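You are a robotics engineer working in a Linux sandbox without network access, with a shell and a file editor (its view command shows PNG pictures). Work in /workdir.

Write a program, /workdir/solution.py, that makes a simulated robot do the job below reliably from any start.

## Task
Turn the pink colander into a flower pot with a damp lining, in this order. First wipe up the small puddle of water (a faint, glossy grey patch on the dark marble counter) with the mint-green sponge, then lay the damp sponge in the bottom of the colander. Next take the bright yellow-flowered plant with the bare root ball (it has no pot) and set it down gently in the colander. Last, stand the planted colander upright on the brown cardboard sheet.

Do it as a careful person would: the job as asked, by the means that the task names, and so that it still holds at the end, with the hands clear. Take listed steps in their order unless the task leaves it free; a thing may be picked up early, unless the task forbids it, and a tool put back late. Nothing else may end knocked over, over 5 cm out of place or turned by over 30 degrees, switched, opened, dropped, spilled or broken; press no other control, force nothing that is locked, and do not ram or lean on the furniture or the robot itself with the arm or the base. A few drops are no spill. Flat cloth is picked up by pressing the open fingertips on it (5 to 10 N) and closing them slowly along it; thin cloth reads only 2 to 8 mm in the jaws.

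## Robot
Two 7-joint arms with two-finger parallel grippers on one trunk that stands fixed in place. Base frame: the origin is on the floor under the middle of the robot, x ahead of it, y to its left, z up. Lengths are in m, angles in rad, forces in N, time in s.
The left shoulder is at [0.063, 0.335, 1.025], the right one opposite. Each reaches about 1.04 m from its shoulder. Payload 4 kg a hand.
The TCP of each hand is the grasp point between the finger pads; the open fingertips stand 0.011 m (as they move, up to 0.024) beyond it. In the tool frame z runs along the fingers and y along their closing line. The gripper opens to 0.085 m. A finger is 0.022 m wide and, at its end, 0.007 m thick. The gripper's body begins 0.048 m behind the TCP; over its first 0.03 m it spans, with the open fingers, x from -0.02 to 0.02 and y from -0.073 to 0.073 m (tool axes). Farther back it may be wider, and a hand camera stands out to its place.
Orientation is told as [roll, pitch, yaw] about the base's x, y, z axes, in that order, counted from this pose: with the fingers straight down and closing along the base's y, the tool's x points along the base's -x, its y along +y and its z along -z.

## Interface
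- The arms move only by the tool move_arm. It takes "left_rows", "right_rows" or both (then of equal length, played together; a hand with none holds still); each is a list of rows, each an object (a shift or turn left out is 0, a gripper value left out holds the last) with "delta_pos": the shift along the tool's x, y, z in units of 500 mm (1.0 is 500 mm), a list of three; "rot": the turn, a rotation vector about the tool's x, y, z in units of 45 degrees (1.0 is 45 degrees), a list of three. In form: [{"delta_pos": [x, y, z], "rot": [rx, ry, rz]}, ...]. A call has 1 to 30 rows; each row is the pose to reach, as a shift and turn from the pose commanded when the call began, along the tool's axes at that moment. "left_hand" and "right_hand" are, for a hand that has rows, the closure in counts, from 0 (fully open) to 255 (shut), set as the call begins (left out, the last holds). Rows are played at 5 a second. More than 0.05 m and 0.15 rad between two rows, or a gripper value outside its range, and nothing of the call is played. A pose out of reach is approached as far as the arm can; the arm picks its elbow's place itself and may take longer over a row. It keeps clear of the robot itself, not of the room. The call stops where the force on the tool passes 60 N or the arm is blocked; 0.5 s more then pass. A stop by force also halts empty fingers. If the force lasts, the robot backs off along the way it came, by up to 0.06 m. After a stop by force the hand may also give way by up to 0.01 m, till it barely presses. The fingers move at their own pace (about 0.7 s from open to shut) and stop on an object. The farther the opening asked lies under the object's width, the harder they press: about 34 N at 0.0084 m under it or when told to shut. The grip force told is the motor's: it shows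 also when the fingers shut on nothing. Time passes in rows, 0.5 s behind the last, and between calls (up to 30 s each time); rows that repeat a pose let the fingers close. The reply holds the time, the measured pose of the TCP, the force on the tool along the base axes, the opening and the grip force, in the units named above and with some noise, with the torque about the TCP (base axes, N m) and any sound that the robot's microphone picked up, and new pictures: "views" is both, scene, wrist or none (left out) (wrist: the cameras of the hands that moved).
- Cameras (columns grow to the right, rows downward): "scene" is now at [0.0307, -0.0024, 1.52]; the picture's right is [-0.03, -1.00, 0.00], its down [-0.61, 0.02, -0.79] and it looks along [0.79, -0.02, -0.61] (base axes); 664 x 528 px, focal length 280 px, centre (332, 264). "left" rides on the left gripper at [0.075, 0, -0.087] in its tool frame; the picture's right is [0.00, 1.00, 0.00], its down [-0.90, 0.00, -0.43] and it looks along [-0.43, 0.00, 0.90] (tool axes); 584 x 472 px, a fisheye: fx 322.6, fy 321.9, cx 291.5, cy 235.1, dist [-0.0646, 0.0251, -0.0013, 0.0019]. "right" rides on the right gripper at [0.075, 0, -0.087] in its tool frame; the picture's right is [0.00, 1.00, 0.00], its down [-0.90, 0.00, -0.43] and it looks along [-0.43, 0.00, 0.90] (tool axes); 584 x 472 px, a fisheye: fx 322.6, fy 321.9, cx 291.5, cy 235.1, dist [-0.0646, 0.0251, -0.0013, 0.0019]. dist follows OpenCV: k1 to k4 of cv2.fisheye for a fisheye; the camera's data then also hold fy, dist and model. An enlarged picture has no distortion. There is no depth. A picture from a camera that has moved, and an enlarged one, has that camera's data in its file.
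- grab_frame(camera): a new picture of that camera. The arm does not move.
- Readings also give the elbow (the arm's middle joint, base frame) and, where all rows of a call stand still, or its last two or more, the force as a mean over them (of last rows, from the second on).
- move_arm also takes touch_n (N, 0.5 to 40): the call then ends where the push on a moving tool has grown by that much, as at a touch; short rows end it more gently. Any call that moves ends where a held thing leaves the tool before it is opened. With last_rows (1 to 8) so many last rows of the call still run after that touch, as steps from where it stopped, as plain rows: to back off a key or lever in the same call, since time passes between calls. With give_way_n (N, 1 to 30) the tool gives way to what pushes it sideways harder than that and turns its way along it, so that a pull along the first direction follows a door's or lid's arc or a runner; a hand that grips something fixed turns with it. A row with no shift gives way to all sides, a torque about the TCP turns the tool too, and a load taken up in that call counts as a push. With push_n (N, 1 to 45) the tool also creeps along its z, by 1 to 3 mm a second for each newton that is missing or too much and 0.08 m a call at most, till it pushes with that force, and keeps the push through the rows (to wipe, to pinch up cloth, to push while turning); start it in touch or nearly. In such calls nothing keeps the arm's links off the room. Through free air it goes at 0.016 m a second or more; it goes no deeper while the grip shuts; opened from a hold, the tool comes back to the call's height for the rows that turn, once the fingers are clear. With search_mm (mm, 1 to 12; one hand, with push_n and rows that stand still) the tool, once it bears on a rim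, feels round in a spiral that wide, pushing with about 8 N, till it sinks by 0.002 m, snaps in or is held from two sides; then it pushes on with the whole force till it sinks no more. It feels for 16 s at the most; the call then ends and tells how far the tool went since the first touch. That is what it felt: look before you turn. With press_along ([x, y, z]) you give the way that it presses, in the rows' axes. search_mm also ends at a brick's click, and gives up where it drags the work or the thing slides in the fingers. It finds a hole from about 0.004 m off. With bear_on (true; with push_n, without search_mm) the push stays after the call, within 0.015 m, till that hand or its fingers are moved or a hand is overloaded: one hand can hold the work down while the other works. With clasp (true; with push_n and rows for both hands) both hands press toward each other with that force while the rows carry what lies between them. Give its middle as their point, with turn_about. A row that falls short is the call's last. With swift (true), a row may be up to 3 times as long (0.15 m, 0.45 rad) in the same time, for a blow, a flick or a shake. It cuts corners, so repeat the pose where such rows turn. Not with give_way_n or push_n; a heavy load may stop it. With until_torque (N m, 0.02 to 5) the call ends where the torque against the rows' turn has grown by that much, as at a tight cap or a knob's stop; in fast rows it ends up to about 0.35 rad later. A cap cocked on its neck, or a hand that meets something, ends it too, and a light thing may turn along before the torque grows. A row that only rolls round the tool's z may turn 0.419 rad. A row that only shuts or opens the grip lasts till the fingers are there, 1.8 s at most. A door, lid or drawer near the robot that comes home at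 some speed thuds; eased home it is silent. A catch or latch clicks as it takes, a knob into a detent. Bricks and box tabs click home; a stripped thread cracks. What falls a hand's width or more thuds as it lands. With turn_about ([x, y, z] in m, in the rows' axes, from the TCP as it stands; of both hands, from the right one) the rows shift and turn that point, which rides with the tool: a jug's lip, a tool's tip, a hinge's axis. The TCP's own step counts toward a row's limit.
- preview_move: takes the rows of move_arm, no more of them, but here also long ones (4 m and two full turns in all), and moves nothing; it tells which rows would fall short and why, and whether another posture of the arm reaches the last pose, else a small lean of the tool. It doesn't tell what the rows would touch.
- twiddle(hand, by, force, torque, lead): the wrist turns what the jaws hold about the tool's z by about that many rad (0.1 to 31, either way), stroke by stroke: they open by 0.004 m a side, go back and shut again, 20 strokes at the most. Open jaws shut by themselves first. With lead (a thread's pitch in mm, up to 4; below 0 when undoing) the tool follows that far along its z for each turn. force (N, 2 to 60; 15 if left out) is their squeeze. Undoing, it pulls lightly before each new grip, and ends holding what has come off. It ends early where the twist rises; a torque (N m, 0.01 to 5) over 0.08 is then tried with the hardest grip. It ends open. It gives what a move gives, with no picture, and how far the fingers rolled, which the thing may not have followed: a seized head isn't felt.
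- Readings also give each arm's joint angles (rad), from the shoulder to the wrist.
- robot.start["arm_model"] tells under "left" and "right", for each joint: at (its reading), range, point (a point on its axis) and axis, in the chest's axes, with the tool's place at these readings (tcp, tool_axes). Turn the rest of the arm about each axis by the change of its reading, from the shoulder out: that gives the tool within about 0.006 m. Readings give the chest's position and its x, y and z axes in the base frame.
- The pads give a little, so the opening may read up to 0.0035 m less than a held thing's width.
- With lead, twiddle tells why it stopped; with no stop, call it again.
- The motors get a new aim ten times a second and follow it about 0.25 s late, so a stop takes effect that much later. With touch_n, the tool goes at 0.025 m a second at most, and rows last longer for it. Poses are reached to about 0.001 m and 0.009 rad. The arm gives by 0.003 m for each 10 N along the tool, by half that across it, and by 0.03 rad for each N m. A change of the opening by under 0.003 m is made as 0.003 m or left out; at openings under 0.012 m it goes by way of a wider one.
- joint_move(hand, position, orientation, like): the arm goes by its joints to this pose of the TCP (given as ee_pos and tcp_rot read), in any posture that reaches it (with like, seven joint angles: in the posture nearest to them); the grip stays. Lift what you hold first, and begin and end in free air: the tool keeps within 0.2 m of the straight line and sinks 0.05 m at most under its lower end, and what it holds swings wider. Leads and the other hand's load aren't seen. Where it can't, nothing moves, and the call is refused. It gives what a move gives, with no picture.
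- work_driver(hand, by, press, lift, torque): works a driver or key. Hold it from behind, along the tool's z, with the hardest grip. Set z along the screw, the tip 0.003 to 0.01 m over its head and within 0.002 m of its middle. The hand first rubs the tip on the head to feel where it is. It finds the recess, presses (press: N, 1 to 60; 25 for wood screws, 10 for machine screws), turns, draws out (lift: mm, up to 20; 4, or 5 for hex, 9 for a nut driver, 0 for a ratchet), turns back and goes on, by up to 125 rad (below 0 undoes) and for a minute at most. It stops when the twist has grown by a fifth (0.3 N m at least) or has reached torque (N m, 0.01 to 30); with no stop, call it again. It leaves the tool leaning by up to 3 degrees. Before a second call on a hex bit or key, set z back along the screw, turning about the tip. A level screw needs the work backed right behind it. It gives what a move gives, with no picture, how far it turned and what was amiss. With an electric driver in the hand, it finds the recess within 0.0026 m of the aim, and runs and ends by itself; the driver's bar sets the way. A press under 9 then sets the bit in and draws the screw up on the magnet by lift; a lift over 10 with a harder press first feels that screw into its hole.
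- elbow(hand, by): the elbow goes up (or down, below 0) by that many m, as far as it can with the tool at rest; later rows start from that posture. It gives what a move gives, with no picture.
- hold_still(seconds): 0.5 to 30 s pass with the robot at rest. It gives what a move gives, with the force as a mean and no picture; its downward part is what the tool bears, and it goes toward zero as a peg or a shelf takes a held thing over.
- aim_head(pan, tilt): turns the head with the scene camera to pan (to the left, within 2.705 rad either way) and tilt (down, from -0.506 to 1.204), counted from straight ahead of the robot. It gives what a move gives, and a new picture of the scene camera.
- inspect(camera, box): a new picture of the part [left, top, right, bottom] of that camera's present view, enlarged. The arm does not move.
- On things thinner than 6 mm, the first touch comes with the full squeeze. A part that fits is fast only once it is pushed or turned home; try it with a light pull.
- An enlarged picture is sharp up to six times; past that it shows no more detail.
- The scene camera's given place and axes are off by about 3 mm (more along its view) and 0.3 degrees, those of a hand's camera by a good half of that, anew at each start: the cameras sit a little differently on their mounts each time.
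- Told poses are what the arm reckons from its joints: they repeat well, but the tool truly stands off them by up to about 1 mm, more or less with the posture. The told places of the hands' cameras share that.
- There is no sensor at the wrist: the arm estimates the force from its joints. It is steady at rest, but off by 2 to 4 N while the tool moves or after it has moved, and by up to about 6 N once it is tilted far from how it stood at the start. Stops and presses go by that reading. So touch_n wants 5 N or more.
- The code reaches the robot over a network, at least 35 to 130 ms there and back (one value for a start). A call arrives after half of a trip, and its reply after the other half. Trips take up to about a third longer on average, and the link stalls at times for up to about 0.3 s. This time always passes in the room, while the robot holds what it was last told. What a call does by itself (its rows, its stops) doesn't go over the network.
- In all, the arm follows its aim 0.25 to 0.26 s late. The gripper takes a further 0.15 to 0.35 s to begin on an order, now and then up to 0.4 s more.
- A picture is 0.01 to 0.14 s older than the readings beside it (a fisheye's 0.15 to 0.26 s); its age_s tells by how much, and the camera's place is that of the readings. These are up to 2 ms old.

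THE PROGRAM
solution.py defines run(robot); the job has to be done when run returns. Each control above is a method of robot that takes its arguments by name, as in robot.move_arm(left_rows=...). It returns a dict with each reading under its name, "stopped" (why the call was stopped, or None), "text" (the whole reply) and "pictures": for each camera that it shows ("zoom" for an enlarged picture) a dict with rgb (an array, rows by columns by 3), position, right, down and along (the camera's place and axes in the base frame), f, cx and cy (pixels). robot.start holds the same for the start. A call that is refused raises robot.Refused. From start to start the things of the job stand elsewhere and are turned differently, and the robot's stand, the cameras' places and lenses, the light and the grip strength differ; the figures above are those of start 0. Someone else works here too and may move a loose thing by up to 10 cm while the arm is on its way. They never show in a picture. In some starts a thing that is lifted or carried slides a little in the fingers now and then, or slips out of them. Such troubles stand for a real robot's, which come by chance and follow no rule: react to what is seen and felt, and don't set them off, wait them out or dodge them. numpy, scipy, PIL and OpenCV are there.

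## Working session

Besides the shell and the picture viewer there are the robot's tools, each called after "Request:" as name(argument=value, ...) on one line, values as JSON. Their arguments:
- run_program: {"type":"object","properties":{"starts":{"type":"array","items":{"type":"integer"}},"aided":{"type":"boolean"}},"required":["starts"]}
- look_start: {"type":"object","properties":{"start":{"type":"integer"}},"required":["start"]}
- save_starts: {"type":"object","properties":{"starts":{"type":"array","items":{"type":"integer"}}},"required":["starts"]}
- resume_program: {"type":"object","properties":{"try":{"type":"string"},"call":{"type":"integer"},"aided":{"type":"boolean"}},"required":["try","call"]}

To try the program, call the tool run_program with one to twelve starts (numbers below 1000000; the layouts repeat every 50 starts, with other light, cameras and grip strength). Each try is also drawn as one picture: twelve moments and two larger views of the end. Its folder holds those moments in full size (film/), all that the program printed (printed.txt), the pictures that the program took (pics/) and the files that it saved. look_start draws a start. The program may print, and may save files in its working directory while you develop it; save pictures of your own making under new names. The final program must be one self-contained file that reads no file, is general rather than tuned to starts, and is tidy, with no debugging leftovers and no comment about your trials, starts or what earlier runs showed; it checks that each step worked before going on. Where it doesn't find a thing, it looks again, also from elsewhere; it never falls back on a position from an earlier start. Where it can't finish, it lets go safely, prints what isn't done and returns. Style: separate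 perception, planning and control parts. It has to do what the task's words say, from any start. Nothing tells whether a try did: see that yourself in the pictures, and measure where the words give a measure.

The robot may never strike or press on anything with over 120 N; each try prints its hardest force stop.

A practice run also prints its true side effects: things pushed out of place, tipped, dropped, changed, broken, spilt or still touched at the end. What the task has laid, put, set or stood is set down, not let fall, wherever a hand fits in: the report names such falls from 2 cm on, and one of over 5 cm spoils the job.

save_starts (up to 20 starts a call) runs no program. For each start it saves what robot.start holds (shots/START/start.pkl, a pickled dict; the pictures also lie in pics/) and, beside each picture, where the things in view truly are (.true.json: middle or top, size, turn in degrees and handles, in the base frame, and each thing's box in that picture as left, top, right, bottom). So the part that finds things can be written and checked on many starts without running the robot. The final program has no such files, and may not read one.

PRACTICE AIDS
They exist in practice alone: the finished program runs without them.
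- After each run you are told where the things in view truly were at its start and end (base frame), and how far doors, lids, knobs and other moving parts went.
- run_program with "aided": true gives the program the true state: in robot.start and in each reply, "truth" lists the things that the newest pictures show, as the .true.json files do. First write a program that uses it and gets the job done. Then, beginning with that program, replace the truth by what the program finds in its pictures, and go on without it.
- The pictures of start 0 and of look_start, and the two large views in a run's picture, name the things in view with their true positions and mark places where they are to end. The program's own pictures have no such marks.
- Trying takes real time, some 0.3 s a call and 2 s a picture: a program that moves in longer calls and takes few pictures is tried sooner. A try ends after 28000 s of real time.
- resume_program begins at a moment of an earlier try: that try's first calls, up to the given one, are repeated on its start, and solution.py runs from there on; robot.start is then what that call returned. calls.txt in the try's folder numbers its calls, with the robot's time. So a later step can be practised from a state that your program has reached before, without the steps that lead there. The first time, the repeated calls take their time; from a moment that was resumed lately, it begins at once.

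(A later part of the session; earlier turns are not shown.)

```bash
cd /workdir/work; cat src/c_plan.py src/d_ctl.py
```

```text
# ------------------------------------------------------------------ planning: the arms

SHOULDER = {'left': np.array([0.06, 0.33, 1.025]), 'right': np.array([0.06, -0.33, 1.025])}
JOINT_SIGNS = {'left': np.array([-1, 1, 1, 1, 1, 1, 1]), 'right': np.array([1, 1, -1, 1, -1, 1, -1])}
OUTWARD = {'left': 1, 'right': -1}
UPPER_ARM, FOREARM, HAND = 0.421, 0.314, 0.31
HALF_TURN = np.diag([-1.0, -1.0, 1.0])
JAW_SPAN = 0.085

# Balls that fill the gripper, its camera and the wrist: x, y, z in the tool frame, and radius.
HAND_SHAPE = np.array([
    [0, 0.048, 0.0, 0.013], [0, -0.048, 0.0, 0.013], [0, 0.054, -0.055, 0.022], [0, -0.054, -0.055, 0.022],
    [0, 0, -0.085, 0.042], [0, 0, -0.135, 0.048], [0, 0, -0.19, 0.047], [0, 0, -0.25, 0.05], [0, 0, -HAND, 0.056],
    [0.079, 0, -0.095, 0.02], [0.055, 0.03, -0.147, 0.02], [0.055, -0.03, -0.147, 0.02], [-0.04, 0, -0.098, 0.014]])
HAND_WITH_PLANT = np.vstack([HAND_SHAPE, [-0.007, 0, 0.005, 0.055], [0.117, 0, -0.04, 0.09]])

# Obstacles are upright posts: x, y, radius and top. These are the robot's trunk, the counter, and
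# the room that is left to whatever stands on it to either side of the work.
SURROUNDINGS = [(-0.02, 0.0, 0.13, 1.62), (0.6, 0.0, 9.0, COUNTER),
                (0.6, 9.52, 9.0, COUNTER + 0.27), (0.6, -9.64, 9.0, COUNTER + 0.27),
                (0.6, 9.82, 9.0, COUNTER + 0.45), (0.6, -9.82, 9.0, COUNTER + 0.45)]


def limbs(side, angles):
    """Elbow, wrist and tool pose of a posture: seven joint angles, all counted the same way round."""
    upper = turn('ZYZ', angles[:3])
    fore = upper @ turn('y', angles[3])
    axes = fore @ turn('ZYZ', angles[4:]) @ HALF_TURN
    elbow = SHOULDER[side] + UPPER_ARM * upper[:, 2]
    wrist = elbow + FOREARM * fore[:, 2]
    return elbow, wrist, Pose(wrist + HAND * axes[:, 2], axes)


def ball_joint(axes, near):
    """The three angles of the shoulder or the wrist, with the first within a quarter turn of near."""
    first = near + wrap(bearing(axes[:, 2]) - near, np.pi)
    rest = turn('z', -first) @ axes
    return [first, np.arctan2(rest[0, 2], rest[2, 2]), np.arctan2(rest[1, 0], rest[1, 1])]


def posture(side, pose):
    """The posture for a pose that keeps the elbow high and the wrist least wound up."""
    reach = pose.backed(HAND).point - SHOULDER[side]
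    span, along = np.clip(np.linalg.norm(reach), 0.15, UPPER_ARM + FOREARM - 1e-4), unit(reach)
    ahead = (span ** 2 + UPPER_ARM ** 2 - FOREARM ** 2) / (2 * span)
    above = unit(UP - along[2] * along)
    options = []
    for swivel in (0.0, 0.35, -0.35):
        aside = np.cos(swivel) * above + np.sin(swivel) * np.cross(along, above)
        upper = unit(ahead * along + np.sqrt(UPPER_ARM ** 2 - ahead ** 2) * aside)
        fore = unit(span * along - UPPER_ARM * upper)
        hinge = unit(np.cross(upper, fore))
        frame, bend = np.column_stack([np.cross(hinge, upper), hinge, upper]), np.arccos(upper @ fore)
        wrist = ball_joint((frame @ turn('y', bend)).T @ pose.axes @ HALF_TURN, 0.0)
        options.append((abs(swivel) + abs(wrist[0]), np.array([*ball_joint(frame, bearing(along)), bend, *wrist])))
    return best_of(options)


def twist(side, pose):
    """How far the wrist is wound from its middle in that pose."""
    return abs(posture(side, pose)[[4, 6]].sum())


def reach_margin(side, *poses):
    """How far the worst of these poses is from the ends of the arm's joints, roughly in metres."""
    margins = []
    for pose in poses:
        span = np.linalg.norm(pose.backed(HAND).point - SHOULDER[side])
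        angles = posture(side, pose)
        margins += [0.725 - span, span - 0.275, 0.15 * (1.98 - abs(angles[5])), 0.1 * (2.92 - abs(angles[6]))]
    return min(margins)


def distances(side, postures, posts, shape=HAND_SHAPE):
    """For each post, the least distance of the hand and the forearm from it in these postures."""
    balls = []
    for angles in postures:
        elbow, wrist, tool = limbs(side, angles)
        balls.append(np.column_stack([tool.point + shape[:, :3] @ tool.axes.T, shape[:, 3]]))
        balls.append([[*(wrist + share * (elbow - wrist)), 0.06] for share in (0.3, 0.65, 1.0)])
    balls, posts = np.vstack(balls)[:, None], np.reshape(posts, (-1, 4))
    beside = np.linalg.norm(balls[..., :2] - posts[:, :2], axis=-1) - posts[:, 2]
    over = balls[..., 2] - posts[:, 3]
    outside = np.hypot(np.maximum(beside, 0), np.maximum(over, 0)) + np.minimum(np.maximum(beside, over), 0)
    return (outside - balls[..., 3]).min(0)


def clearance(side, posts, *poses):
    return float(distances(side, [posture(side, pose) for pose in poses], posts).min(initial=1.0))


def colander_posts(colander):
    x, y, floor = colander.place
    top = floor + RIM_HEIGHT + 0.002
    if colander.yaw is None:
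        return [(x, y, HANDLE_REACH + 0.008, top)]
    grips = [colander.place + (HANDLE_REACH - 0.014) * level(colander.yaw + half + off)
             for half in (0, np.pi) for off in (-0.2, 0, 0.2)]
    return [(x, y, RIM_RADIUS, top)] + [(grip[0], grip[1], 0.022, top) for grip in grips]


def wall_posts(colander):
    """The colander as a hollow thing that gives way a little, for a hand that reaches into it."""
    ring = colander.place + (RIM_RADIUS + 0.005) * level(np.linspace(0, 2 * np.pi, 36, endpoint=False))
    return [(x, y, 0.005, floor + RIM_HEIGHT) for x, y, floor in ring]


def plant_posts(plant):
    crown = plant.ball + 0.13 * plant.axis
    return [(*plant.ball[:2], BALL_TOP, plant.ball[2] + BALL_TOP), (*crown[:2], CROWN_RADIUS, crown[2] + 0.07)]


def outstretched(side, direction, radius, z, lean):
    """The hand in front of its shoulder in that direction, leaning the same way."""
    return Pose(at_height(SHOULDER[side] + radius * level(direction), z), hand_axes(direction, lean))


def parked(side):
    return outstretched(side, OUTWARD[side] * np.radians(66), 0.39, 1.28, 0.4)


def plan_route(side, start, goal, posts, shape):
    """Postures that lead from the start posture to the goal's, rising where the direct way is too tight."""
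    end = posture(side, goal)
    posts = SURROUNDINGS + posts
    wanted = np.minimum(0.05, distances(side, [start, end], posts, shape) - 0.004)
    shoulder, tuck = np.array([0, -1.0, 0, 0, 0, 0, 0]), np.array([0, -1.0, 0, 0.6, 0, 0, 0])
    detours = [[]] + [[(share, size * way) for share in shares] for size in (0.15, 0.3, 0.5, 0.75)
                      for way in (shoulder, tuck) for shares in ([0.5], [0.1], [0.9], [0.1, 0.9], [0.0, 1.0])]
    routes = []
    for detour in detours:
        stops = [start] + [start + share * (end - start) + lift for share, lift in detour] + [end]
        legs = list(zip(stops, stops[1:]))
        passed = [angles for a, b in legs for angles in np.linspace(a, b, 2 + int(abs(b - a).max() / 0.1))]
        lack = np.maximum(wanted - distances(side, passed, posts, shape), 0).sum()
        lack += max(max(stop[3] for stop in stops) - 2.45, 0)
        routes.append((lack + 0.001 * sum(abs(b - a).max() + 1 for a, b in legs), legs))
        if not detour and lack == 0:
            break
    return [stop for a, b in best_of(routes) for stop in straight_legs(side, a, b)]


def straight_legs(side, start, end):
    """Halve a turn of the joints until the tool hardly strays from the straight line on any leg."""
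    first, middle, last = (limbs(side, angles)[2].point for angles in (start, (start + end) / 2, end))
    if np.linalg.norm(middle - (first + last) / 2) < 0.12 and middle[2] > min(first[2], last[2]) - 0.03:
        return [end]
    return straight_legs(side, start, (start + end) / 2) + straight_legs(side, (start + end) / 2, end)


# ------------------------------------------------------------------ planning: the steps

SPONGE_GRIP = 0.024             # height of the TCP over the underside of the held sponge
STROKE = 0.055                  # half the length of a wiping stroke

BALL_GRIP = 0.008               # of the TCP over the middle of the held root ball
BALL_SHORT = 0.003              # and short of its axis
PICK_LEAN = np.radians(70)      # any steeper, and the hand camera meets the crown
RELEASE_LEAN = np.radians(58)   # any flatter, and the gripper meets the rim
RELEASE_AHEAD = 0.014           # the plant rights itself toward the hand as the hand leaves
RELEASE_HEIGHT = 0.1095         # any higher, and the wide top of the ball sticks in the open jaws
CARRY_HEIGHT = COUNTER + 0.22
CRADLE = np.radians(18)         # the carried plant is tipped back, so that it leans into the jaws

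WALL_GRIP, WALL_RADIUS, WALL_LEAN = 0.098, 0.103, np.radians(23)


def plan_lookouts(target, eye):
    """Each arm's pose, high over the counter, that sees the target from another side than that eye; the better first."""
    plans = []
    for side in SHOULDER:
        options = []
        for distance, z, lean, cost in ((0.3, 1.28, np.radians(55), 0.0), (0.18, 1.3, np.radians(25), 1.0)):
            for heading in np.radians(np.arange(-90, 91, 10)):
                pose = Pose(at_height(target - distance * level(heading), z), hand_axes(heading, lean))
                if reach_margin(side, pose) > 0.02 and clearance(side, SURROUNDINGS, pose) > 0.05:
                    apart = abs(wrap(heading - bearing(target - eye)))
                    options.append((cost + gap(pose.point, parked(side).point) - min(apart, 1.1), (side, pose)))
        plans += cheapest_first(options)[:1]
    return [plan for _, plan in cheapest_first(plans)]


def plan_sponge_grasp(sponge, posts):
    """Arm and pose that take the sponge across its width from above."""
    options = []
    for side in SHOULDER:
        for heading in (sponge.yaw, sponge.yaw + np.pi):
            for lean in (0.0, 0.3, -0.3):
                pose = Pose(sponge.place + SPONGE_GRIP * UP, hand_axes(heading, lean))
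                room = clearance(side, posts, pose, pose.backed(0.05), pose.backed(0.1))
                if reach_margin(side, pose, pose.backed(0.15)) > 0 and room > -0.01:
                    cost = 0.02 * twist(side, pose) + 0.1 * gap(pose.point, SHOULDER[side]) + 0.2 * abs(lean)
                    options.append((cost - 5 * min(room, 0.02), (side, pose)))
    return best_of(options)


def plan_stroke(side, puddle, posts):
    """The two ends of a stroke of the sponge's long side across the puddle, at the counter's height."""
    options = []
    for heading in np.radians(np.arange(-180, 180, 15)):
        middle = Pose(puddle + SPONGE_GRIP * UP, hand_axes(heading))
        for half in (STROKE, 0.6 * STROKE):
            ends = [middle.shifted(sign * half * middle.axes[:, 1]) for sign in (-1, 1)]
            room = clearance(side, posts, *ends, middle, *(end.backed(0.06) for end in ends))
            if reach_margin(side, *ends, *(end.backed(0.06) for end in ends)) > 0 and room > 0:
                options.append((0.01 * twist(side, middle) - min(room, 0.05) - half, ends))
    return best_of(options)


def cradled(pose, tip=CRADLE):
    """The pose in which a plant is carried, over one in which it is taken or set down."""
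    return pose.raised_to(CARRY_HEIGHT).tipped(tip)


def lift_way(plant, grasp):
    """The hand's way up with the plant. One that stood is tipped back as it rises."""
    if plant.tilt > UPRIGHT:
        return [grasp.shifted(0.13 * UP)]
    return [grasp.shifted(0.08 * UP).tipped(CRADLE), cradled(grasp)]


def plan_hover(side, start, release):
    """Where the plant is carried to over the colander: tipped back as far as the arm's reach allows."""
    upright = release.tipped(PICK_LEAN - RELEASE_LEAN)
    for tip in np.linspace(CRADLE, 0, 7):
        hover = cradled(upright, tip)
        if reach_margin(side, *(start.toward(hover, share) for share in (0.7, 0.85, 1.0))) > 0.005:
            break
    return hover


def fit_for_planting(slide):
    """Whether a plant that has moved in the jaws by this much will still come to stand on the lining."""
    rise, ahead, pitch = slide
    return -0.003 < rise < 0.006 and abs(ahead) < 0.004 and np.radians(-6) < pitch < np.radians(3.5)


def release_pose(colander, heading):
    """Where the hand lets the plant go: its ball on the lining, the gripper just clear of the rim."""
    return Pose(colander.place + RELEASE_AHEAD * level(heading) + RELEASE_HEIGHT * UP, hand_axes(heading, RELEASE_LEAN))


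def over_rim(release, lack):
    """The release pose made steeper, for a gripper that meets the rim that much too early."""
    return release.tipped(-np.clip(lack, 0, 0.007) / (RIM_RADIUS + RELEASE_AHEAD))


def drawn_out(release):
    """Where the open jaws are clear of the ball: drawn back on the level, and steeper for the rim's sake."""
    heading = bearing(release.axes[:, 2])
    return Pose(release.point - 0.022 * level(heading) + 0.002 * UP, hand_axes(heading, RELEASE_LEAN - np.radians(6)))


def plan_release_heading(side, colander, lining_yaw=None):
    """The heading for setting the plant in: along the sponge, so that the ball's edge lands on it."""
    options = []
    for heading in np.radians(np.arange(-110, 111, 3)):
        pose = release_pose(colander, heading)
        margin = reach_margin(side, pose, pose.raised_to(CARRY_HEIGHT), drawn_out(pose).backed(0.13))
        if margin > 0:
            cost = -min(margin, 0.05) + 0.02 * abs(heading + OUTWARD[side] * np.radians(55))
            if colander.yaw is not None:
                cost += 0.03 * max(0.5 - abs(wrap(heading - colander.yaw, np.pi)), 0)
            if lining_yaw is not None:
                cost += 0.3 * abs(wrap(heading - lining_yaw, np.pi))
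            options.append((cost, heading))
    return best_of(options)


def ball_way(plant, heading, flatter=0.0):
    """The hand's way to the root ball, from the side that would have that heading were the plant upright.

    It comes in low, where the ball is narrow, and then rises.
    """
    tilt = tilt_to(plant.axis)
    grasp = Pose(plant.ball + tilt @ (BALL_GRIP * UP - BALL_SHORT * level(heading)),
                 tilt @ hand_axes(heading, PICK_LEAN + flatter))
    low = grasp.shifted(-0.012 * plant.axis)
    return [grasp.backed(0.12).shifted(0.03 * UP), low.backed(0.065),
            low.shifted(-0.04 * tilt @ level(heading)), low, grasp]


def ball_options(side, plant, posts, headings, flatter=0.0, leeway=-0.04):
    """Cost and heading of each way in which that arm can get its jaws round the root ball."""
    for heading in np.radians(headings):
        way = ball_way(plant, heading, flatter)
        margin = reach_margin(side, way[0], way[3], lift_way(plant, way[4])[-1])
        if margin > 0:
            room, outer = (clearance(side, near, way[0], way[1], way[3]) for near in (posts, SURROUNDINGS))
            if room > 0.002 and outer > leeway:
                yield -min(margin, 0.04) - 2 * min(room, 0.06) - 2 * min(outer, 0.01), heading


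def plan_standing_grasp(plant, posts):
    """The heading for the right hand, which does the planting, to take a standing plant from the side."""
    return best_of([(cost + 0.03 * abs(heading - np.radians(45)), heading)
                    for cost, heading in ball_options('right', plant, posts, np.arange(-20, 101, 3))])


def plan_fallen_grasps(plant, posts):
    """Arm, heading and added lean for taking a fallen plant from above: each arm's best, the better first."""
    fallen = bearing(plant.axis)
    spread = np.degrees(np.arcsin(min(0.64 / np.sin(plant.tilt), 1)))      # any wider, and one finger is under the ball
    headings = np.degrees(fallen) + np.linspace(-spread, spread, 17)
    plans = []
    for side in SHOULDER:
        options = [(cost + 0.2 * abs(heading - fallen) + 0.3 * flatter, (side, heading, flatter))
                   for flatter in np.radians([0, 10, 20, 27, 34])
                   for cost, heading in ball_options(side, plant, posts, headings, flatter)]
        plans += cheapest_first(options)[:1]
    return [plan for _, plan in cheapest_first(plans)]


def plan_standing_place(side, places, colander):
    """The plant as that arm can stand it on a bare place, for the right hand to take it; and the heading.

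    Places near the middle of the counter's depth keep the plant within reach should it topple.
    """
    posts = colander_posts(colander)
    options = []
    for place in places:
        plant = Plant(place + BALL_HEIGHT / 2 * UP, UP)
        if gap(place, colander.place) > 0.25 and place[1] > colander.place[1]:
            takes = [cost for cost, _ in ball_options('right', plant, posts, np.arange(0, 91, 10), leeway=0.008)]
            for cost, heading in ball_options(side, plant, posts, np.arange(-50, 91, 10), leeway=0.008) if takes else ():
                cost += min(takes) + 0.01 * abs(heading - np.radians(35)) + 0.4 * abs(place[0] - 0.58)
                options.append((cost, (plant, heading)))
    return best_of(options)


def wall_pose(place, heading, roll):
    """The jaws astride the colander's wall, the fingers pointing down along it toward the heading."""
    return Pose(place - WALL_RADIUS * level(heading) + WALL_GRIP * UP, hand_axes(heading, WALL_LEAN, roll))


def on_sheet(sheet, point, margin):
    """Whether a point lies over the cardboard, at least that far inside its edges."""
    along, across, _ = abs((point - sheet.place) @ turn('z', sheet.yaw))
    return along < SHEET_LENGTH / 2 - margin and across < SHEET_WIDTH / 2 - margin


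def plan_set_down(side, goal, roll):
    """The pose that stands the held colander as near the goal as the arm reaches, and how far short it is."""
    heading = bearing(goal - SHOULDER[side])
    for short in np.arange(0, 0.3, 0.003):
        pose = wall_pose(goal - short * level(heading), heading, roll)
        if reach_margin(side, pose, pose.shifted(0.018 * UP)) > 0:
            break
    return pose, short


def plan_colander_grasp(colander, goal, posts):
    """Arm, heading and roll for pinching the wall between the handles."""
    options = []
    for side in SHOULDER:
        facing = bearing(colander.place - SHOULDER[side])
        for roll in (np.pi / 2, -np.pi / 2):
            _, short = plan_set_down(side, goal, roll)
            for heading in facing + np.radians(np.arange(-75, 76, 3)):
                pose = wall_pose(colander.place, heading, roll)
                margin = reach_margin(side, pose, pose.backed(0.12))
                free = abs(wrap(heading - colander.yaw, np.pi))
                if margin > 0 and free > np.radians(38):
                    cost = (3 * short - 2 * min(clearance(side, posts, pose, pose.backed(0.06)), 0.0)
                            - min(margin, 0.04) - 0.05 * min(free, np.radians(55))
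                            + 0.02 * abs(heading - bearing(goal - SHOULDER[side]))
                            + 0.01 * twist(side, pose) + 0.1 * gap(goal, SHOULDER[side]))
                    options.append((cost, (side, heading, roll)))
    return best_of(options)

# ------------------------------------------------------------------ control

HEAD_TILT = 0.72
TOLD_AXES = np.diag([-1.0, 1.0, -1.0])          # of a tool whose roll, pitch and yaw read zero


class Setback(Exception):
    """A step did not go as planned; it may be tried again after a new look."""


def in_rows(start, goal, step, spin):
    """The poses along a straight line, easing in and out, no farther apart than step and spin."""
    count = int(max(np.linalg.norm(goal.point - start.point) / step, angle_between(start.axes, goal.axes) / spin)) + 1
    pace = np.ones(count)
    if count > 3:
        pace = np.minimum(np.minimum(np.arange(1, count + 3), np.arange(count + 2, 0, -1)) / 2.5, 1)
    return [start.toward(goal, share) for share in np.cumsum(pace) / pace.sum()]


class Rig:
    """The robot and its latest readings."""

    def __init__(self, robot):
        self.robot = robot
        self.readings = dict(robot.start)
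        self.overview = None            # the scene camera's view straight ahead
        self.pan = None
        self.asked = {}                 # the opening last asked of each hand

    def call(self, control, **arguments):
        try:
            reply = getattr(self.robot, control)(**arguments)
        except self.robot.Refused as refusal:
            raise Setback(f'{control} was refused: {refusal}')
        self.readings.update(reply)
        return reply

    def pose(self, side):
        return Pose(np.array(self.readings[side + '_ee_pos']), turn('xyz', self.readings[side + '_tcp_rot']) @ TOLD_AXES)

    def opening(self, side):
        return self.readings[side + '_grip_width']

    def look(self, side):
        return View(self.call('grab_frame', camera=side)['pictures'][side])

    def look_round(self, pan=0.0):
        view = View(self.call('aim_head', pan=pan, tilt=HEAD_TILT)['pictures']['scene'])
        self.pan = pan
        if pan == 0:
            self.overview = view
        return view

    def zoom(self, centre, half):
        if self.pan != 0:
            self.look_round()
        return View(self.call('inspect', camera='scene', box=self.overview.box(centre, half))['pictures']['zoom'])

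    def play(self, side, goals, step, spin=0.08, **options):
        """Straight lines through the goals; returns why the robot stopped, or None."""
        poses = [pose for start, goal in zip([self.pose(side), *goals], goals) for pose in in_rows(start, goal, step, spin)]
        for first in range(0, len(poses), 30):
            now = self.pose(side)
            rows = [{'delta_pos': (now.axes.T @ (pose.point - now.point) / 0.5).tolist(),
                     'rot': (Rotation.from_matrix(now.axes.T @ pose.axes).as_rotvec() / (np.pi / 4)).tolist()}
                    for pose in poses[first:first + 30]]
            stopped = self.call('move_arm', **{side + '_rows': rows}, **options)['stopped']
            if stopped:
                return stopped
        return None

    def expect(self, side, goal, stopped=None):
        if stopped:
            raise Setback(stopped)
        now = self.pose(side)
        if np.linalg.norm(now.point - goal.point) > 0.012 or angle_between(now.axes, goal.axes) > 0.08:
            raise Setback(f'the {side} hand fell short of {goal.point.round(3)}')

    def move(self, side, *goals, step=0.02, spin=0.08):
        """Straight lines through free air."""
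        self.expect(side, goals[-1], self.play(side, goals, step, spin))

    def feel(self, side, *goals, touch=6, step=0.005):
        """Go slowly through the goals until the tool bears on something; tells whether it did."""
        stopped = self.play(side, goals, step, touch_n=touch)
        if stopped and 'as much as was asked' not in stopped:
            raise Setback(stopped)
        return bool(stopped)

    def swing(self, side, pose, angles):
        """One turn of the joints to that pose and posture; tells whether the robot found a way."""
        try:
            reply = self.call('joint_move', hand=side, position=pose.point.tolist(),
                              orientation=Rotation.from_matrix(pose.axes @ TOLD_AXES).as_euler('xyz').tolist(),
                              like=(angles * JOINT_SIGNS[side]).tolist())
        except Setback:
            return False
        self.expect(side, pose, reply['stopped'])
        return True

    def travel(self, side, goal, posts, shape=HAND_SHAPE):
        """Go by the joints to the goal, clear of the posts; where a leg is refused, go half of it by rows."""
        for _ in range(4):
            last = np.array(self.readings[side + '_joint angles']) * JOINT_SIGNS[side]
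            route = plan_route(side, last, goal, posts, shape)
            for angles, pose in zip(route, [limbs(side, angles)[2] for angles in route[:-1]] + [goal]):
                if not self.swing(side, pose, angles):
                    self.move(side, *(limbs(side, last + share * (angles - last))[2] for share in (0.25, 0.5)))
                    break
                last = angles
            else:
                return
        raise Setback(f'the {side} arm found no way to {goal.point.round(3)}')

    def park(self, side, posts):
        if np.linalg.norm(self.pose(side).point - parked(side).point) > 0.02:
            self.travel(side, parked(side), posts)

    def grip(self, side, opening):
        """Move the jaws and wait for them."""
        self.asked[side] = opening
        closure = int(round(255 * (1 - opening / JAW_SPAN)))
        for _ in range(2):
            if not self.call('move_arm', **{side + '_rows': [{'delta_pos': [0, 0, 0]}] * 4, side + '_hand': closure})['stopped']:
                return

    def open(self, side):
        if self.opening(side) < JAW_SPAN - 0.002:
            self.grip(side, JAW_SPAN)
```

```bash
cd /workdir/work; cat src/b_see.py
```

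```text
# ------------------------------------------------------------------ perception: pictures

class View:
    """One picture: its camera's geometry and its colours as logarithmic ratios."""

    def __init__(self, picture):
        self.origin = np.array(picture['position'], float)
        self.axes = np.array([picture['right'], picture['down'], picture['along']], float)
        self.focal = np.array([picture['f'], picture.get('fy', picture['f'])], float)
        self.centre = np.array([picture['cx'], picture['cy']], float)
        self.lens = picture['dist'] if picture.get('model') == 'fisheye' else None
        logs = np.log(cv2.GaussianBlur(np.asarray(picture['rgb'], np.float32), (0, 0), 0.8) + 3)
        self.light = logs.mean(2)
        self.red = logs[..., 0] - logs[..., 1]
        self.yellow = logs[..., 1] - logs[..., 2]
        self.shade = cv2.morphologyEx(self.light, cv2.MORPH_OPEN, np.ones((5, 5)))      # without roots and veins
        self.size = np.array(self.light.shape[::-1])

    def project(self, points):
        """Pixels of points in the base frame."""
        local = (np.asarray(points, float) - self.origin) @ self.axes.T
        across, depth = local[..., :2], local[..., 2:]
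        if self.lens is None:
            return self.centre + self.focal * across / np.maximum(depth, 1e-4)
        radius = np.linalg.norm(across, axis=-1, keepdims=True) + 1e-9
        off = np.arctan2(radius, depth)
        bent = off * (1 + sum(k * off ** (2 * i + 2) for i, k in enumerate(self.lens)))
        return self.centre + self.focal * bent * across / radius

    def sample(self, image, points, outside=np.nan):
        """Values of an image of this view at a two-dimensional array of points."""
        pixels = np.clip(self.project(points), -9, 9999).astype(np.float32)
        values = cv2.remap(image.astype(np.float32), pixels[..., 0], pixels[..., 1], cv2.INTER_LINEAR,
                           borderMode=cv2.BORDER_REPLICATE)
        return np.where(((pixels >= 0) & (pixels <= self.size - 1)).all(-1), values, outside).astype(np.float32)

    def box(self, centre, half):
        """The part of the picture that holds a ball of that radius, for enlarging."""
        corners = self.project(centre + half * np.array([[1, 1], [-1, -1]]) @ self.axes[:2])
        low, high = corners.min(0), corners.max(0)
        span = np.minimum((high - low).max() * self.size / self.size.min(), self.size)
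        low = np.clip((low + high - span) / 2, 0, self.size - span)
        return [int(v) for v in (*low, *(low + span))]

    def above_fingers(self):
        """The part of a hand's picture that its own fingers never cover."""
        rows = np.indices(self.light.shape)[0]
        return (rows < self.centre[1] + 0.07 * self.focal[1]) | (self.lens is None)

    def mint(self):
        return (self.red < -0.2) & (self.yellow > -0.04) & (self.yellow < 0.33) & (self.light > 3.4)

    def pink(self):
        return (self.red - self.yellow > 0.14) & (self.yellow < 0.05) & (self.red < 0.42) & (self.light > 3.8)

    def leaf(self):
        return (self.red < -0.15) & (self.yellow > 0.3)

    def bloom(self):
        return (self.yellow > 0.8) & (self.red > 0.04) & (self.red < 0.42) & (self.light > 3.6)


class Grid:
    """A level raster over the counter: rows run along x, columns along y."""

    def __init__(self, bounds, cell):
        self.cell = cell
        self.corner = np.array([bounds[0], bounds[2]])
        self.xy = np.stack(np.meshgrid(np.arange(*bounds[:2], cell), np.arange(*bounds[2:], cell), indexing='ij'), -1)

    @classmethod
    def around(cls, centre, half, cell):
        return cls((centre[0] - half, centre[0] + half, centre[1] - half, centre[1] + half), cell)

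    @classmethod
    def search(cls, near, half, cell):
        """The neighbourhood of a point, or the whole work area without one."""
        return cls(WORK_AREA, cell) if near is None else cls.around(near, half, cell)

    def points(self, z):
        return np.dstack([self.xy, np.full(self.xy.shape[:2], z)])

    def offsets(self, half):
        """x and y of the cells of a square kernel."""
        steps = np.arange(-int(half / self.cell), int(half / self.cell) + 1) * self.cell
        return np.meshgrid(steps, steps, indexing='ij')

    def peak(self, score):
        index = np.unravel_index(np.argmax(score), score.shape)
        return self.xy[index], float(score[index])


def mean_under(image, kernel):
    """The image's mean under a kernel's mask, at every cell."""
    kernel = kernel.astype(np.float32)
    return cv2.filter2D(image.astype(np.float32), -1, kernel / kernel.sum(), borderType=cv2.BORDER_CONSTANT)


def climb(score, guess, steps):
    """Parameters near the guess that maximise a score, and that score."""
    steps = np.asarray(steps, float)
    simplex = np.vstack([np.zeros(len(steps)), np.eye(len(steps))])
    best = minimize(lambda v: -score(guess + v * steps), simplex[0], method='Nelder-Mead',
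                    options=dict(initial_simplex=simplex, xatol=0.03, fatol=1e-4, maxfev=80 * len(steps)))
    return guess + best.x * steps, -float(best.fun)


def marble_colour(view):
    """Median lightness, redness and yellowness of the bare counter in a view."""
    points = Grid(WORK_AREA, 0.01).points(COUNTER)
    light, red, yellow = (view.sample(image, points) for image in (view.light, view.red, view.yellow))
    grey = (abs(red - 0.1) < 0.15) & (abs(yellow - 0.07) < 0.12)
    if grey.sum() < 10:
        return float(np.median(view.light)), 0.1, 0.07
    dark = grey & (light < np.percentile(light[grey], 30) + 0.35)
    return tuple(float(np.median(values[dark])) for values in (light, red, yellow))


# ------------------------------------------------------------------ perception: things

FAIR_FIT, GOOD_FIT = 0.95, 1.1      # likenesses at which a plant's pose is believed, and needs no second look


def find_sponge(view, near=None, floor=COUNTER):
    """The sponge's footprint is what its outline covers on both its upper and its lower plane."""
    grid = Grid.search(near, 0.2, 0.002 if near is None else 0.001)
    mint = view.mint()
    footprint = np.minimum(*(view.sample(mint, grid.points(z), 0)
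                             for z in (floor + 0.003, floor + SPONGE_HEIGHT - 0.002))) > 0.5
    outlines, _ = cv2.findContours(footprint.astype(np.uint8), cv2.RETR_EXTERNAL, cv2.CHAIN_APPROX_NONE)
    if not outlines:
        return None
    outline = max(outlines, key=cv2.contourArea)
    corners = cv2.boxPoints(cv2.minAreaRect(outline))[:, ::-1] * grid.cell + grid.corner
    short, long = sorted([corners[1] - corners[0], corners[2] - corners[1]], key=np.linalg.norm)
    if abs(np.linalg.norm(long) - SPONGE_LENGTH) > 0.022 or abs(np.linalg.norm(short) - SPONGE_WIDTH) > 0.018:
        return None
    return Spot(at_height(corners.mean(0), floor), bearing(long))


def find_rim(view, near=None, floor=COUNTER):
    """The middle of the colander's foot, from the circle that is pink inside and not outside."""
    pink = view.pink()
    z = floor + RIM_HEIGHT
    grid = Grid.search(near, 0.3, 0.004)
    radius = np.hypot(*grid.offsets(0.14))
    seen = view.sample(pink, grid.points(z), 0)
    guess, score = grid.peak(mean_under(seen, (radius > 0.098) & (radius < 0.116))
                             - mean_under(seen, (radius > 0.122) & (radius < 0.136)))
    if score < 0.25:
        return None
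    soft = cv2.GaussianBlur(pink.astype(np.float32), (0, 0), 1.0)
    radii = RIM_RADIUS - 0.003 + np.array([-0.007, -0.005, -0.003, -0.001, 0.001, 0.002, 0.003, 0.005])
    rings = (radii[:, None, None] * level(np.linspace(0, 2 * np.pi, 120, endpoint=False))).reshape(-1, 3)

    def fit(centres):
        values = view.sample(soft, np.reshape(centres, (-1, 1, 3)) + rings, 0).reshape(-1, 2, 4, 120).mean(2)
        return np.mean(np.maximum(values[:, 0] - values[:, 1], 0) ** 2, 1)

    nearby = Grid.around(guess, 0.07, 0.004)
    guess, _ = nearby.peak(fit(nearby.points(z)).reshape(nearby.xy.shape[:2]))
    return at_height(climb(lambda centre: fit(at_height(centre, z))[0], guess, [0.003, 0.003])[0], floor)


def colander_strays(view, place):
    """Whether much of the pink in a view lies outside the outline of a colander at that place."""
    circle = level(np.linspace(0, 2 * np.pi, 48, endpoint=False))
    profile = ((FOOT_RADIUS + 0.01, 0.0), (0.11, 0.07), (RIM_RADIUS + 0.006, RIM_HEIGHT))
    outline = cv2.convexHull(view.project(np.vstack([place + r * circle + z * UP for r, z in profile])).astype(np.int32))
    inside = cv2.fillConvexPoly(np.zeros(view.light.shape, np.uint8), outline, 1) > 0
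    pink = cv2.morphologyEx(view.pink().astype(np.uint8), cv2.MORPH_OPEN, np.ones((3, 3))) > 0
    if not pink.any():
        return True
    pink &= view.light > np.percentile(view.light[pink], 75) - 0.55         # not its dim mirror image
    return (pink & ~inside).sum() > 0.03 * pink.sum()


def find_handles(view, place):
    """Bearing of the line through the colander's two handles: bright steel bows beside the rim."""
    light, red, yellow = marble_colour(view)
    steel = (view.light > light + 0.2) & (abs(view.red - red + 0.06) < 0.09) & (view.yellow < yellow + 0.03)
    yaws = np.radians(np.arange(0, 360, 1.0))

    def share(half):
        points = np.vstack([half, np.multiply(half, [1, -1, 1])])
        return view.sample(steel, place + points @ turn('z', yaws[:, None]).transpose(0, 2, 1), 0).mean(1)

    bar = np.linspace([HANDLE_REACH, 0.002, HANDLE_HEIGHT], [HANDLE_REACH, HANDLE_HALF, HANDLE_HEIGHT], 6)
    legs = bar[-1] + np.linspace([-0.003, 0.006, -0.001], [-0.011, 0.013, -0.005], 4)
    score = share(bar) + share(legs) - share(bar + [0.009, 0, 0]) - share(bar + [0.002, HANDLE_HALF + 0.012, 0])
    both = (np.maximum(score, 0) ** 2).reshape(2, -1).sum(0)
    print('slide handles', both.max().round(2), both[abs(wrap(yaws[:180] - yaws[both.argmax()], np.pi)) > 0.3].max().round(2), file=SPY.trace) #DEV
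    return float(yaws[both.argmax()]) if both.max() > 0.5 else None


def find_sheet(view, near=None):
    """The cardboard: a rectangle of its size that is brown inside, with marble round it."""
    light, red, yellow = marble_colour(view)
    brown = (view.light > light + 0.3) & (abs(view.red - red - 0.07) < 0.08) & (abs(view.yellow - yellow - 0.17) < 0.09)
    marble = (view.light < light + 0.35) & (abs(view.red - red) < 0.12) & (abs(view.yellow - yellow) < 0.1)
    z = COUNTER + SHEET_HEIGHT
    grid = Grid(np.add(WORK_AREA, [0, 0.25, 0, 0]), 0.008) if near is None else Grid.around(near, 0.42, 0.008)
    is_brown, is_marble = (view.sample(mask, grid.points(z), 0) for mask in (brown, marble))
    x, y = grid.offsets(0.27)
    guesses = []
    for yaw in np.radians(np.arange(0, 180, 6.0)):
        beyond = np.maximum(abs(x * np.cos(yaw) + y * np.sin(yaw)) - SHEET_LENGTH / 2,
                            abs(y * np.cos(yaw) - x * np.sin(yaw)) - SHEET_WIDTH / 2)
        centre, score = grid.peak(mean_under(is_brown - 2 * is_marble, beyond < 0)
                                  + mean_under(0.5 * is_marble - 1.5 * is_brown, (beyond > 0) & (beyond < 0.03)))
        guesses.append((score, np.append(centre, yaw)))
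    score, guess = max(guesses, key=lambda entry: entry[0])
    if score < 0.45:
        return None
    contrast = cv2.GaussianBlur(brown.astype(np.float32) - marble, (0, 0), 1.0)
    run = np.linspace(-1, 1, 30)
    edge = np.concatenate([np.stack(pair, -1) for s in (-np.ones(30), np.ones(30)) for pair in ((run, s), (s, run))])
    margins = np.array([-0.007, -0.004, -0.0015, 0.0015, 0.004, 0.007])[:, None, None]
    frames = edge * (np.array([SHEET_LENGTH, SHEET_WIDTH]) / 2 + margins)

    def fit(pose):
        values = view.sample(contrast, at_height(pose, z) + frames @ turn('z', pose[2]).T[:2], 0)
        return values[:3].mean() - values[3:].mean()

    pose, _ = climb(fit, guess, [0.004, 0.004, 0.04])
    return Spot(at_height(pose, z), float(pose[2]))


def find_patch(view, mask, grid, z, least):
    """The middle of the largest crown-sized patch of a mask, taken to be at height z."""
    seen = view.sample(mask, grid.points(z), 0)
    centre, share = grid.peak(mean_under(seen, np.hypot(*grid.offsets(0.08)) < 0.07))
    if share < least:
        return None
    weight = seen * (np.linalg.norm(grid.xy - centre, axis=-1) < 0.1)
    return at_height((grid.xy * weight[..., None]).sum((0, 1)) / weight.sum(), z)


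def find_bloom(view, near=None, z=COUNTER + BALL_HEIGHT / 2 + BLOOM_REACH):
    """The middle of the largest bunch of bright yellow flowers, taken to be at height z."""
    return find_patch(view, view.bloom(), Grid.search(near, 0.3, 0.004), z, 0.08)


def find_lying_crown(view):
    """The middle of the leaves of a plant that lies between the things at either side of the work."""
    return find_patch(view, view.leaf() | view.bloom(), Grid((0.30, 1.06, -0.48, 0.62), 0.004), COUNTER + 0.06, 0.3)


def find_crown(view):
    """Roughly where the plant's crown is: low over the counter, high over the colander, or lying."""
    for z in (COUNTER + 0.15, COUNTER + BED_HEIGHT + BALL_HEIGHT / 2 + BLOOM_REACH):
        bloom = find_bloom(view, z=z)
        if bloom is not None:
            return bloom
    return find_lying_crown(view)


def ball_outline(view, plant):
    """Points round the root ball's outline in that view, and the outward direction at each."""
    circle = level(np.linspace(0, 2 * np.pi, 32, endpoint=False)) @ tilt_to(plant.axis).T
    half = BALL_HEIGHT / 2 * plant.axis
    corners = plant.ball + np.vstack([BALL_FOOT * circle - half, BALL_TOP * circle + half])
    order = cv2.convexHull(view.project(corners).astype(np.float32), returnPoints=False)[:, 0]
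    hull = corners[np.append(order, order[0])]
    run = np.append(0, np.cumsum(np.linalg.norm(np.diff(hull, axis=0), axis=1)))
    edge = np.column_stack([np.interp(np.linspace(0, run[-1], 72, endpoint=False), run, c) for c in hull.T])
    outward = np.cross(np.roll(edge, -1, 0) - np.roll(edge, 1, 0), edge - view.origin)
    return edge, outward * np.sign((outward * (edge - plant.ball)).sum()) / np.linalg.norm(outward, axis=1, keepdims=True)


def ball_contrast(view, plant, shifts):
    """For each shift of the plant: how well its ball's outline parts dark soil from something lighter."""
    edge, outward = ball_outline(view, plant)
    points = edge + np.reshape(shifts, (-1, 1, 3))
    bare = ~view.leaf()
    steps = [np.nan_to_num(view.sample(view.shade, points + width * outward) - view.sample(view.shade, points - width * outward))
             * view.sample(bare, points - width * outward, 0) for width in (0.0012, 0.0025, 0.005)]
    return np.clip(np.array(steps) / 0.35, -0.5, 1).mean((0, 2))


@lru_cache(maxsize=4)
def plant_maps(view):
    """How much each pixel looks like soil, which is darker and warmer than the marble, and like the crown."""
    light, red, _ = marble_colour(view)
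    warm = cv2.GaussianBlur(view.red, (0, 0), 2) - red
    soil = np.clip((light - view.shade) / 0.5, 0, 1) * np.clip(warm / 0.05 + 0.4, 0, 1) * (warm < 0.35)
    return soil, cv2.blur((view.leaf() | view.bloom()).astype(np.float32), (7, 7))


def plant_colours(view, plant, shifts):
    """For each shift of the plant: how well soil fills its ball's outline, and leaves or flowers its crown."""
    edge = ball_outline(view, plant)[0][::4] - plant.ball
    ball = np.vstack([0.4 * edge, 0.75 * edge])
    crown = np.vstack([reach * plant.axis + 0.6 * edge for reach in (LEAF_REACH, BLOOM_REACH - 0.02)])
    middle = plant.ball + np.reshape(shifts, (-1, 1, 3))
    return np.mean([view.sample(image, middle + part, 0).mean(1) for image, part in zip(plant_maps(view), (ball, crown))], 0)


def plant_likeness(views, plant, shifts):
    """For each shift of the plant: how well it fits these views, by its ball's outline and by its colours."""
    return np.mean([ball_contrast(view, plant, shifts) + plant_colours(view, plant, shifts) for view in views], 0)


def fit_ball(view, guess):
    """The plant moved so that its ball fits a near view best, and how well. A standing one keeps its height."""
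    fallen = guess.tilt > UPRIGHT
    grid = Grid.around((0, 0), 0.028, 0.004)
    shifts = np.reshape([grid.points(z) for z in (np.arange(-0.03, 0.021, 0.01) if fallen else [0.0])], (-1, 3))
    rough = shifts[np.argmax(ball_contrast(view, guess, shifts) - 60 * shifts[:, 2] ** 2)]

    def moved(change):
        return Plant(guess.ball + change[:3], turn('z', change[3]) @ guess.axis)

    change, score = climb(lambda v: ball_contrast(view, moved(v), np.zeros(3))[0] - 60 * v[2] ** 2 - 0.3 * v[3] ** 2,
                          np.append(rough, 0.0), [0.003, 0.003, 0.005 * fallen, 0.1 * fallen])
    print('slide ball', round(score, 2), change.round(3), file=SPY.trace) #DEV
    return moved(change), score


def crossing(origins, points):
    """The point nearest to the rays from these origins through these points."""
    across = [np.eye(3) - np.outer(ray, ray) for ray in map(unit, np.subtract(points, origins))]
    return np.linalg.solve(sum(across), sum(plane @ origin for plane, origin in zip(across, origins)))


def resting_plant(xy, lean, colander=None):
    """The plant whose ball rests at xy, on the counter or the lining; lean is its tilt as a level vector."""
    tilt = np.linalg.norm(lean)
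    rise = BALL_HEIGHT / 2 * np.cos(tilt)
    floor = COUNTER
    if colander is not None and gap(xy, colander) < 0.1:
        floor = colander[2] + BED_HEIGHT + 1.5 * max(gap(xy, colander) - 0.045, 0)      # the wall rises
    z = floor + max(BALL_FOOT * np.sin(tilt) + rise, BALL_TOP * np.sin(tilt) - rise)
    return Plant(at_height(xy, z), at_height(np.sin(tilt) * unit(lean), np.cos(tilt)))


def best_plant(guesses, fit, colander):
    """The best fit of a resting plant, starting from the best of the guesses, and that plant."""
    if not guesses:
        return 0.0, None

    def placed(pose):
        plant = resting_plant(pose[:2], pose[2:4], colander)
        return Plant(plant.ball + pose[4] * UP, plant.axis)

    guess = np.append(best_of(guesses), 0.0)
    off_lining = gap(guess, colander) < 0.1 and placed(guess).tilt > UPRIGHT        # and so perhaps lower
    pose, score = climb(lambda v: fit(placed(v), np.zeros((1, 3)))[0] - 100 * v[4] ** 2,
                        guess, [0.004, 0.004, 0.1, 0.1, -0.012 * off_lining])
    print('slide plant', round(score, 2), pose.round(3), file=SPY.trace) #DEV
    return score, placed(pose)


def plant_under(views, bloom, colander):
    """Likeness and pose of the plant, at any lean, whose flowers are at that point."""
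    def fit(plant, shifts):
        apart = np.linalg.norm(plant.ball + BLOOM_REACH * plant.axis + shifts - bloom, axis=-1)
        return plant_likeness(views, plant, shifts) - 60 * apart ** 2

    shifts = Grid.around((0, 0), 0.025, 0.005).points(0.0).reshape(-1, 3)
    guesses = []
    for tilt in np.linspace(0, LYING, 5):
        for lean in tilt * level(np.linspace(0, 2 * np.pi, 1 + int(23 * np.sin(tilt)), endpoint=False))[:, :2]:
            plant = resting_plant(bloom[:2] - BLOOM_REACH * np.sin(tilt) * unit(lean), lean, colander)
            if abs(plant.ball[2] + BLOOM_REACH * np.cos(tilt) - bloom[2]) < 0.04:
                scores = fit(plant, shifts)
                guesses.append((-scores.max(), np.append((plant.ball + shifts[scores.argmax()])[:2], lean)))
    return best_plant(guesses, fit, colander)


def plant_around(views, near, colander):
    """Likeness and pose of the plant that stands or lies on the counter somewhere round that point."""
    everywhere = Grid.around((0, 0), 0.27, 0.008).points(0.0).reshape(-1, 3)
    guesses = []
    for lean in [np.zeros(2), *LYING * level(np.radians(np.arange(0, 360, 15)))[:, :2]]:
        plant = resting_plant(near[:2], lean)
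        shifts = everywhere[np.argsort(sum(plant_colours(view, plant, everywhere) for view in views))[-60:]]
        scores = plant_likeness(views, plant, shifts)
        guesses.append((-scores.max(), np.append((plant.ball + shifts[scores.argmax()])[:2], lean)))
    return best_plant(guesses, lambda plant, shifts: plant_likeness(views, plant, shifts), colander)


def find_plant(views, near, colander):
    """Likeness and pose of the plant, however it rests. Some view has to show its yellow flowers."""
    sightings = [point for point in (find_bloom(view, near, near[2]) for view in views) if point is not None]
    likeness, plant = 0.0, None
    if len(sightings) == len(views):
        likeness, plant = plant_under(views, crossing([view.origin for view in views], sightings), colander)
    if likeness < FAIR_FIT and sightings:
        likeness, plant = plant_around(views, near, colander)
    return likeness, plant


def faces_flowers(view):
    """Whether a hand's camera shows the flowers, which are out of its sight while the hand holds the ball."""
    return view.bloom().mean() > 0.005


def ball_slide(before, after, plant, grasp):
    """How the held plant has moved in the jaws between two pictures of that hand's camera, or None if unclear.

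    Plant and grasp are as they were in the first picture. The pale specks on the soil are matched.
    The answer is the ball's shift along the tool's x and z, and its pitch away from the hand.
    """
    grid = Grid.around((0, 0), BALL_TOP, 0.0015)
    face = plant.ball + grid.points(BALL_HEIGHT / 2) @ tilt_to(plant.axis).T
    soil = cv2.erode((cv2.GaussianBlur(before.red, (0, 0), 3) > 0).astype(np.uint8), np.ones((11, 11)))
    face = face[(np.linalg.norm(grid.xy, axis=-1) < BALL_TOP - 0.005) & (before.sample(soil, face, 0) > 0.5)]
    if len(face) < 50:
        return None
    old, new = (cv2.GaussianBlur(np.minimum(cv2.morphologyEx(view.light, cv2.MORPH_TOPHAT, np.ones((15, 15))), 1), (0, 0), 2.5)
                for view in (before, after))
    pattern = before.sample(old, face[None], 0)[0]
    pattern = unit(pattern - pattern.mean())

    def match(shifts, pitch):
        turned = grasp.point + Rotation.from_rotvec(-pitch * grasp.axes[:, 1]).apply(face - grasp.point)
        seen = before.sample(new, turned + (shifts @ grasp.axes[:, ::2].T)[:, None], 0)
        seen -= seen.mean(1, keepdims=True)
        return seen @ pattern / (np.linalg.norm(seen, axis=1) + 1e-6)

    shifts = Grid((-0.021, 0.0151, -0.0105, 0.0121), 0.0015).xy.reshape(-1, 2)
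    guesses = []
    for pitch in np.radians(np.arange(-15, 41, 2.5)):
        scores = match(shifts, pitch)
        guesses.append((-scores.max(), np.append(shifts[scores.argmax()], pitch)))
    slide, score = climb(lambda v: match(v[None, :2], v[2])[0], best_of(guesses), [0.001, 0.001, 0.02])
    print('slide', (slide * [1e3, 1e3, 57.3]).round(1), round(score, 2), len(face), file=SPY.trace) #DEV
    return slide if score > 0.6 else None


def bare_places(view, plant):
    """Places on the counter or the cardboard where nothing but that plant stands or lies."""
    light, red, yellow = marble_colour(view)
    plain = (abs(view.red - red) < 0.14) & (abs(view.yellow - yellow - 0.08) < 0.18) & (view.light > light - 0.6)
    plain = (plain & ~view.pink()).astype(np.uint8)
    for middle in (plant.ball + reach * plant.axis for reach in (0.0, LEAF_REACH, BLOOM_REACH)):
        ring = middle + CROWN_RADIUS * level(np.linspace(0, 2 * np.pi, 16, endpoint=False)) @ view.axes
        cv2.fillConvexPoly(plain, view.project(ring).astype(np.int32), 1)
    grid = Grid((0.38, 0.88, -0.5, 0.52), 0.01)
    share = mean_under(view.sample(plain, grid.points(COUNTER), 0), np.hypot(*grid.offsets(0.07)) < 0.07)
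    return grid.points(COUNTER)[::4, ::4][share[::4, ::4] > 0.92]


def puddle_map(view, grid, size=0.026):
    """How much each cell looks like the middle of a wet patch of that radius; NaN where it is hidden.

    Water is smooth, a little lighter than the marble and greyer than the marble on every side.
    """
    points = grid.points(COUNTER)
    light, red, yellow = (view.sample(image, points) - usual for image, usual
                          in zip((view.light, view.red, view.yellow), marble_colour(view)))
    marble = (abs(light) < 0.45) & (abs(red + yellow) < 0.22) & (abs(red - yellow) < 0.09)
    marble &= view.sample(view.above_fingers(), points, 0) > 0.5
    marble = cv2.erode(marble.astype(np.uint8), np.ones((3, 3))) > 0
    warmth, light = np.where(marble, red + yellow, 0), np.where(marble, light, 0)
    x, y = grid.offsets(size + 0.04)
    radius, sector = np.hypot(x, y), np.floor(np.arctan2(y, x) / (np.pi / 3)) % 6
    core, ring = radius < size, (radius > size + 0.016) & (radius < size + 0.036)

    def mean(image, kernel, least=0.4):
        share = mean_under(marble, kernel)
        return np.where(share > least, mean_under(image, kernel) / np.maximum(share, least), np.nan)

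    def spread(image):
        return np.sqrt(np.maximum(mean(image ** 2, core) - mean(image, core) ** 2, 0))

    inside = mean(warmth, core, 0.8)
    drops = np.sort([mean(warmth, ring & (sector == k)) - inside for k in range(6)], 0)
    greyer = np.minimum((drops[0] + drops[2]) / 2, -inside)
    lighter = mean(light, core)
    misfit = np.maximum(abs(lighter - mean(light, ring) - 0.09) - 0.1, 0) + np.maximum(0.05 - lighter, 0)
    cramped = np.maximum(0.75 - mean_under(marble | (view.sample(view.pink(), points, 0) > 0.5), ring), 0)
    return greyer - 0.6 * spread(warmth) - 0.3 * spread(light) - 0.4 * misfit - 0.15 * cramped


def wet_patches(views, near=None, size=0.026):
    """The patches that look wet in every view that shows them (glare moves with the camera), the clearest first."""
    grid = Grid.search(near, 0.13, 0.004)
    score = np.nan_to_num(np.fmin.reduce([puddle_map(view, grid, size) for view in views]), nan=-1.0)
    if near is not None:
        score[np.linalg.norm(grid.xy - near[:2], axis=-1) > 0.07] = -1.0
    patches = []
    while score.max() > 0.02 and len(patches) < 5:
        centre, _ = grid.peak(score)
        print('slide wet', size, len(views), centre.round(3), round(score.max(), 3), file=SPY.trace) #DEV
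        patches.append(at_height(centre, COUNTER))
        score[np.linalg.norm(grid.xy - centre, axis=-1) < 0.08] = -1.0
    return patches


def sponge_in_jaws(view, pose):
    """Whether a hand's own camera shows mint green just ahead of its jaws."""
    spots = np.stack(np.meshgrid(np.linspace(0.012, 0.03, 5), np.linspace(-0.015, 0.015, 5), [0.004]), -1)[:, :, 0]
    return view.sample(view.mint(), pose.point + spots @ pose.axes.T, 0).mean() > 0.5
```

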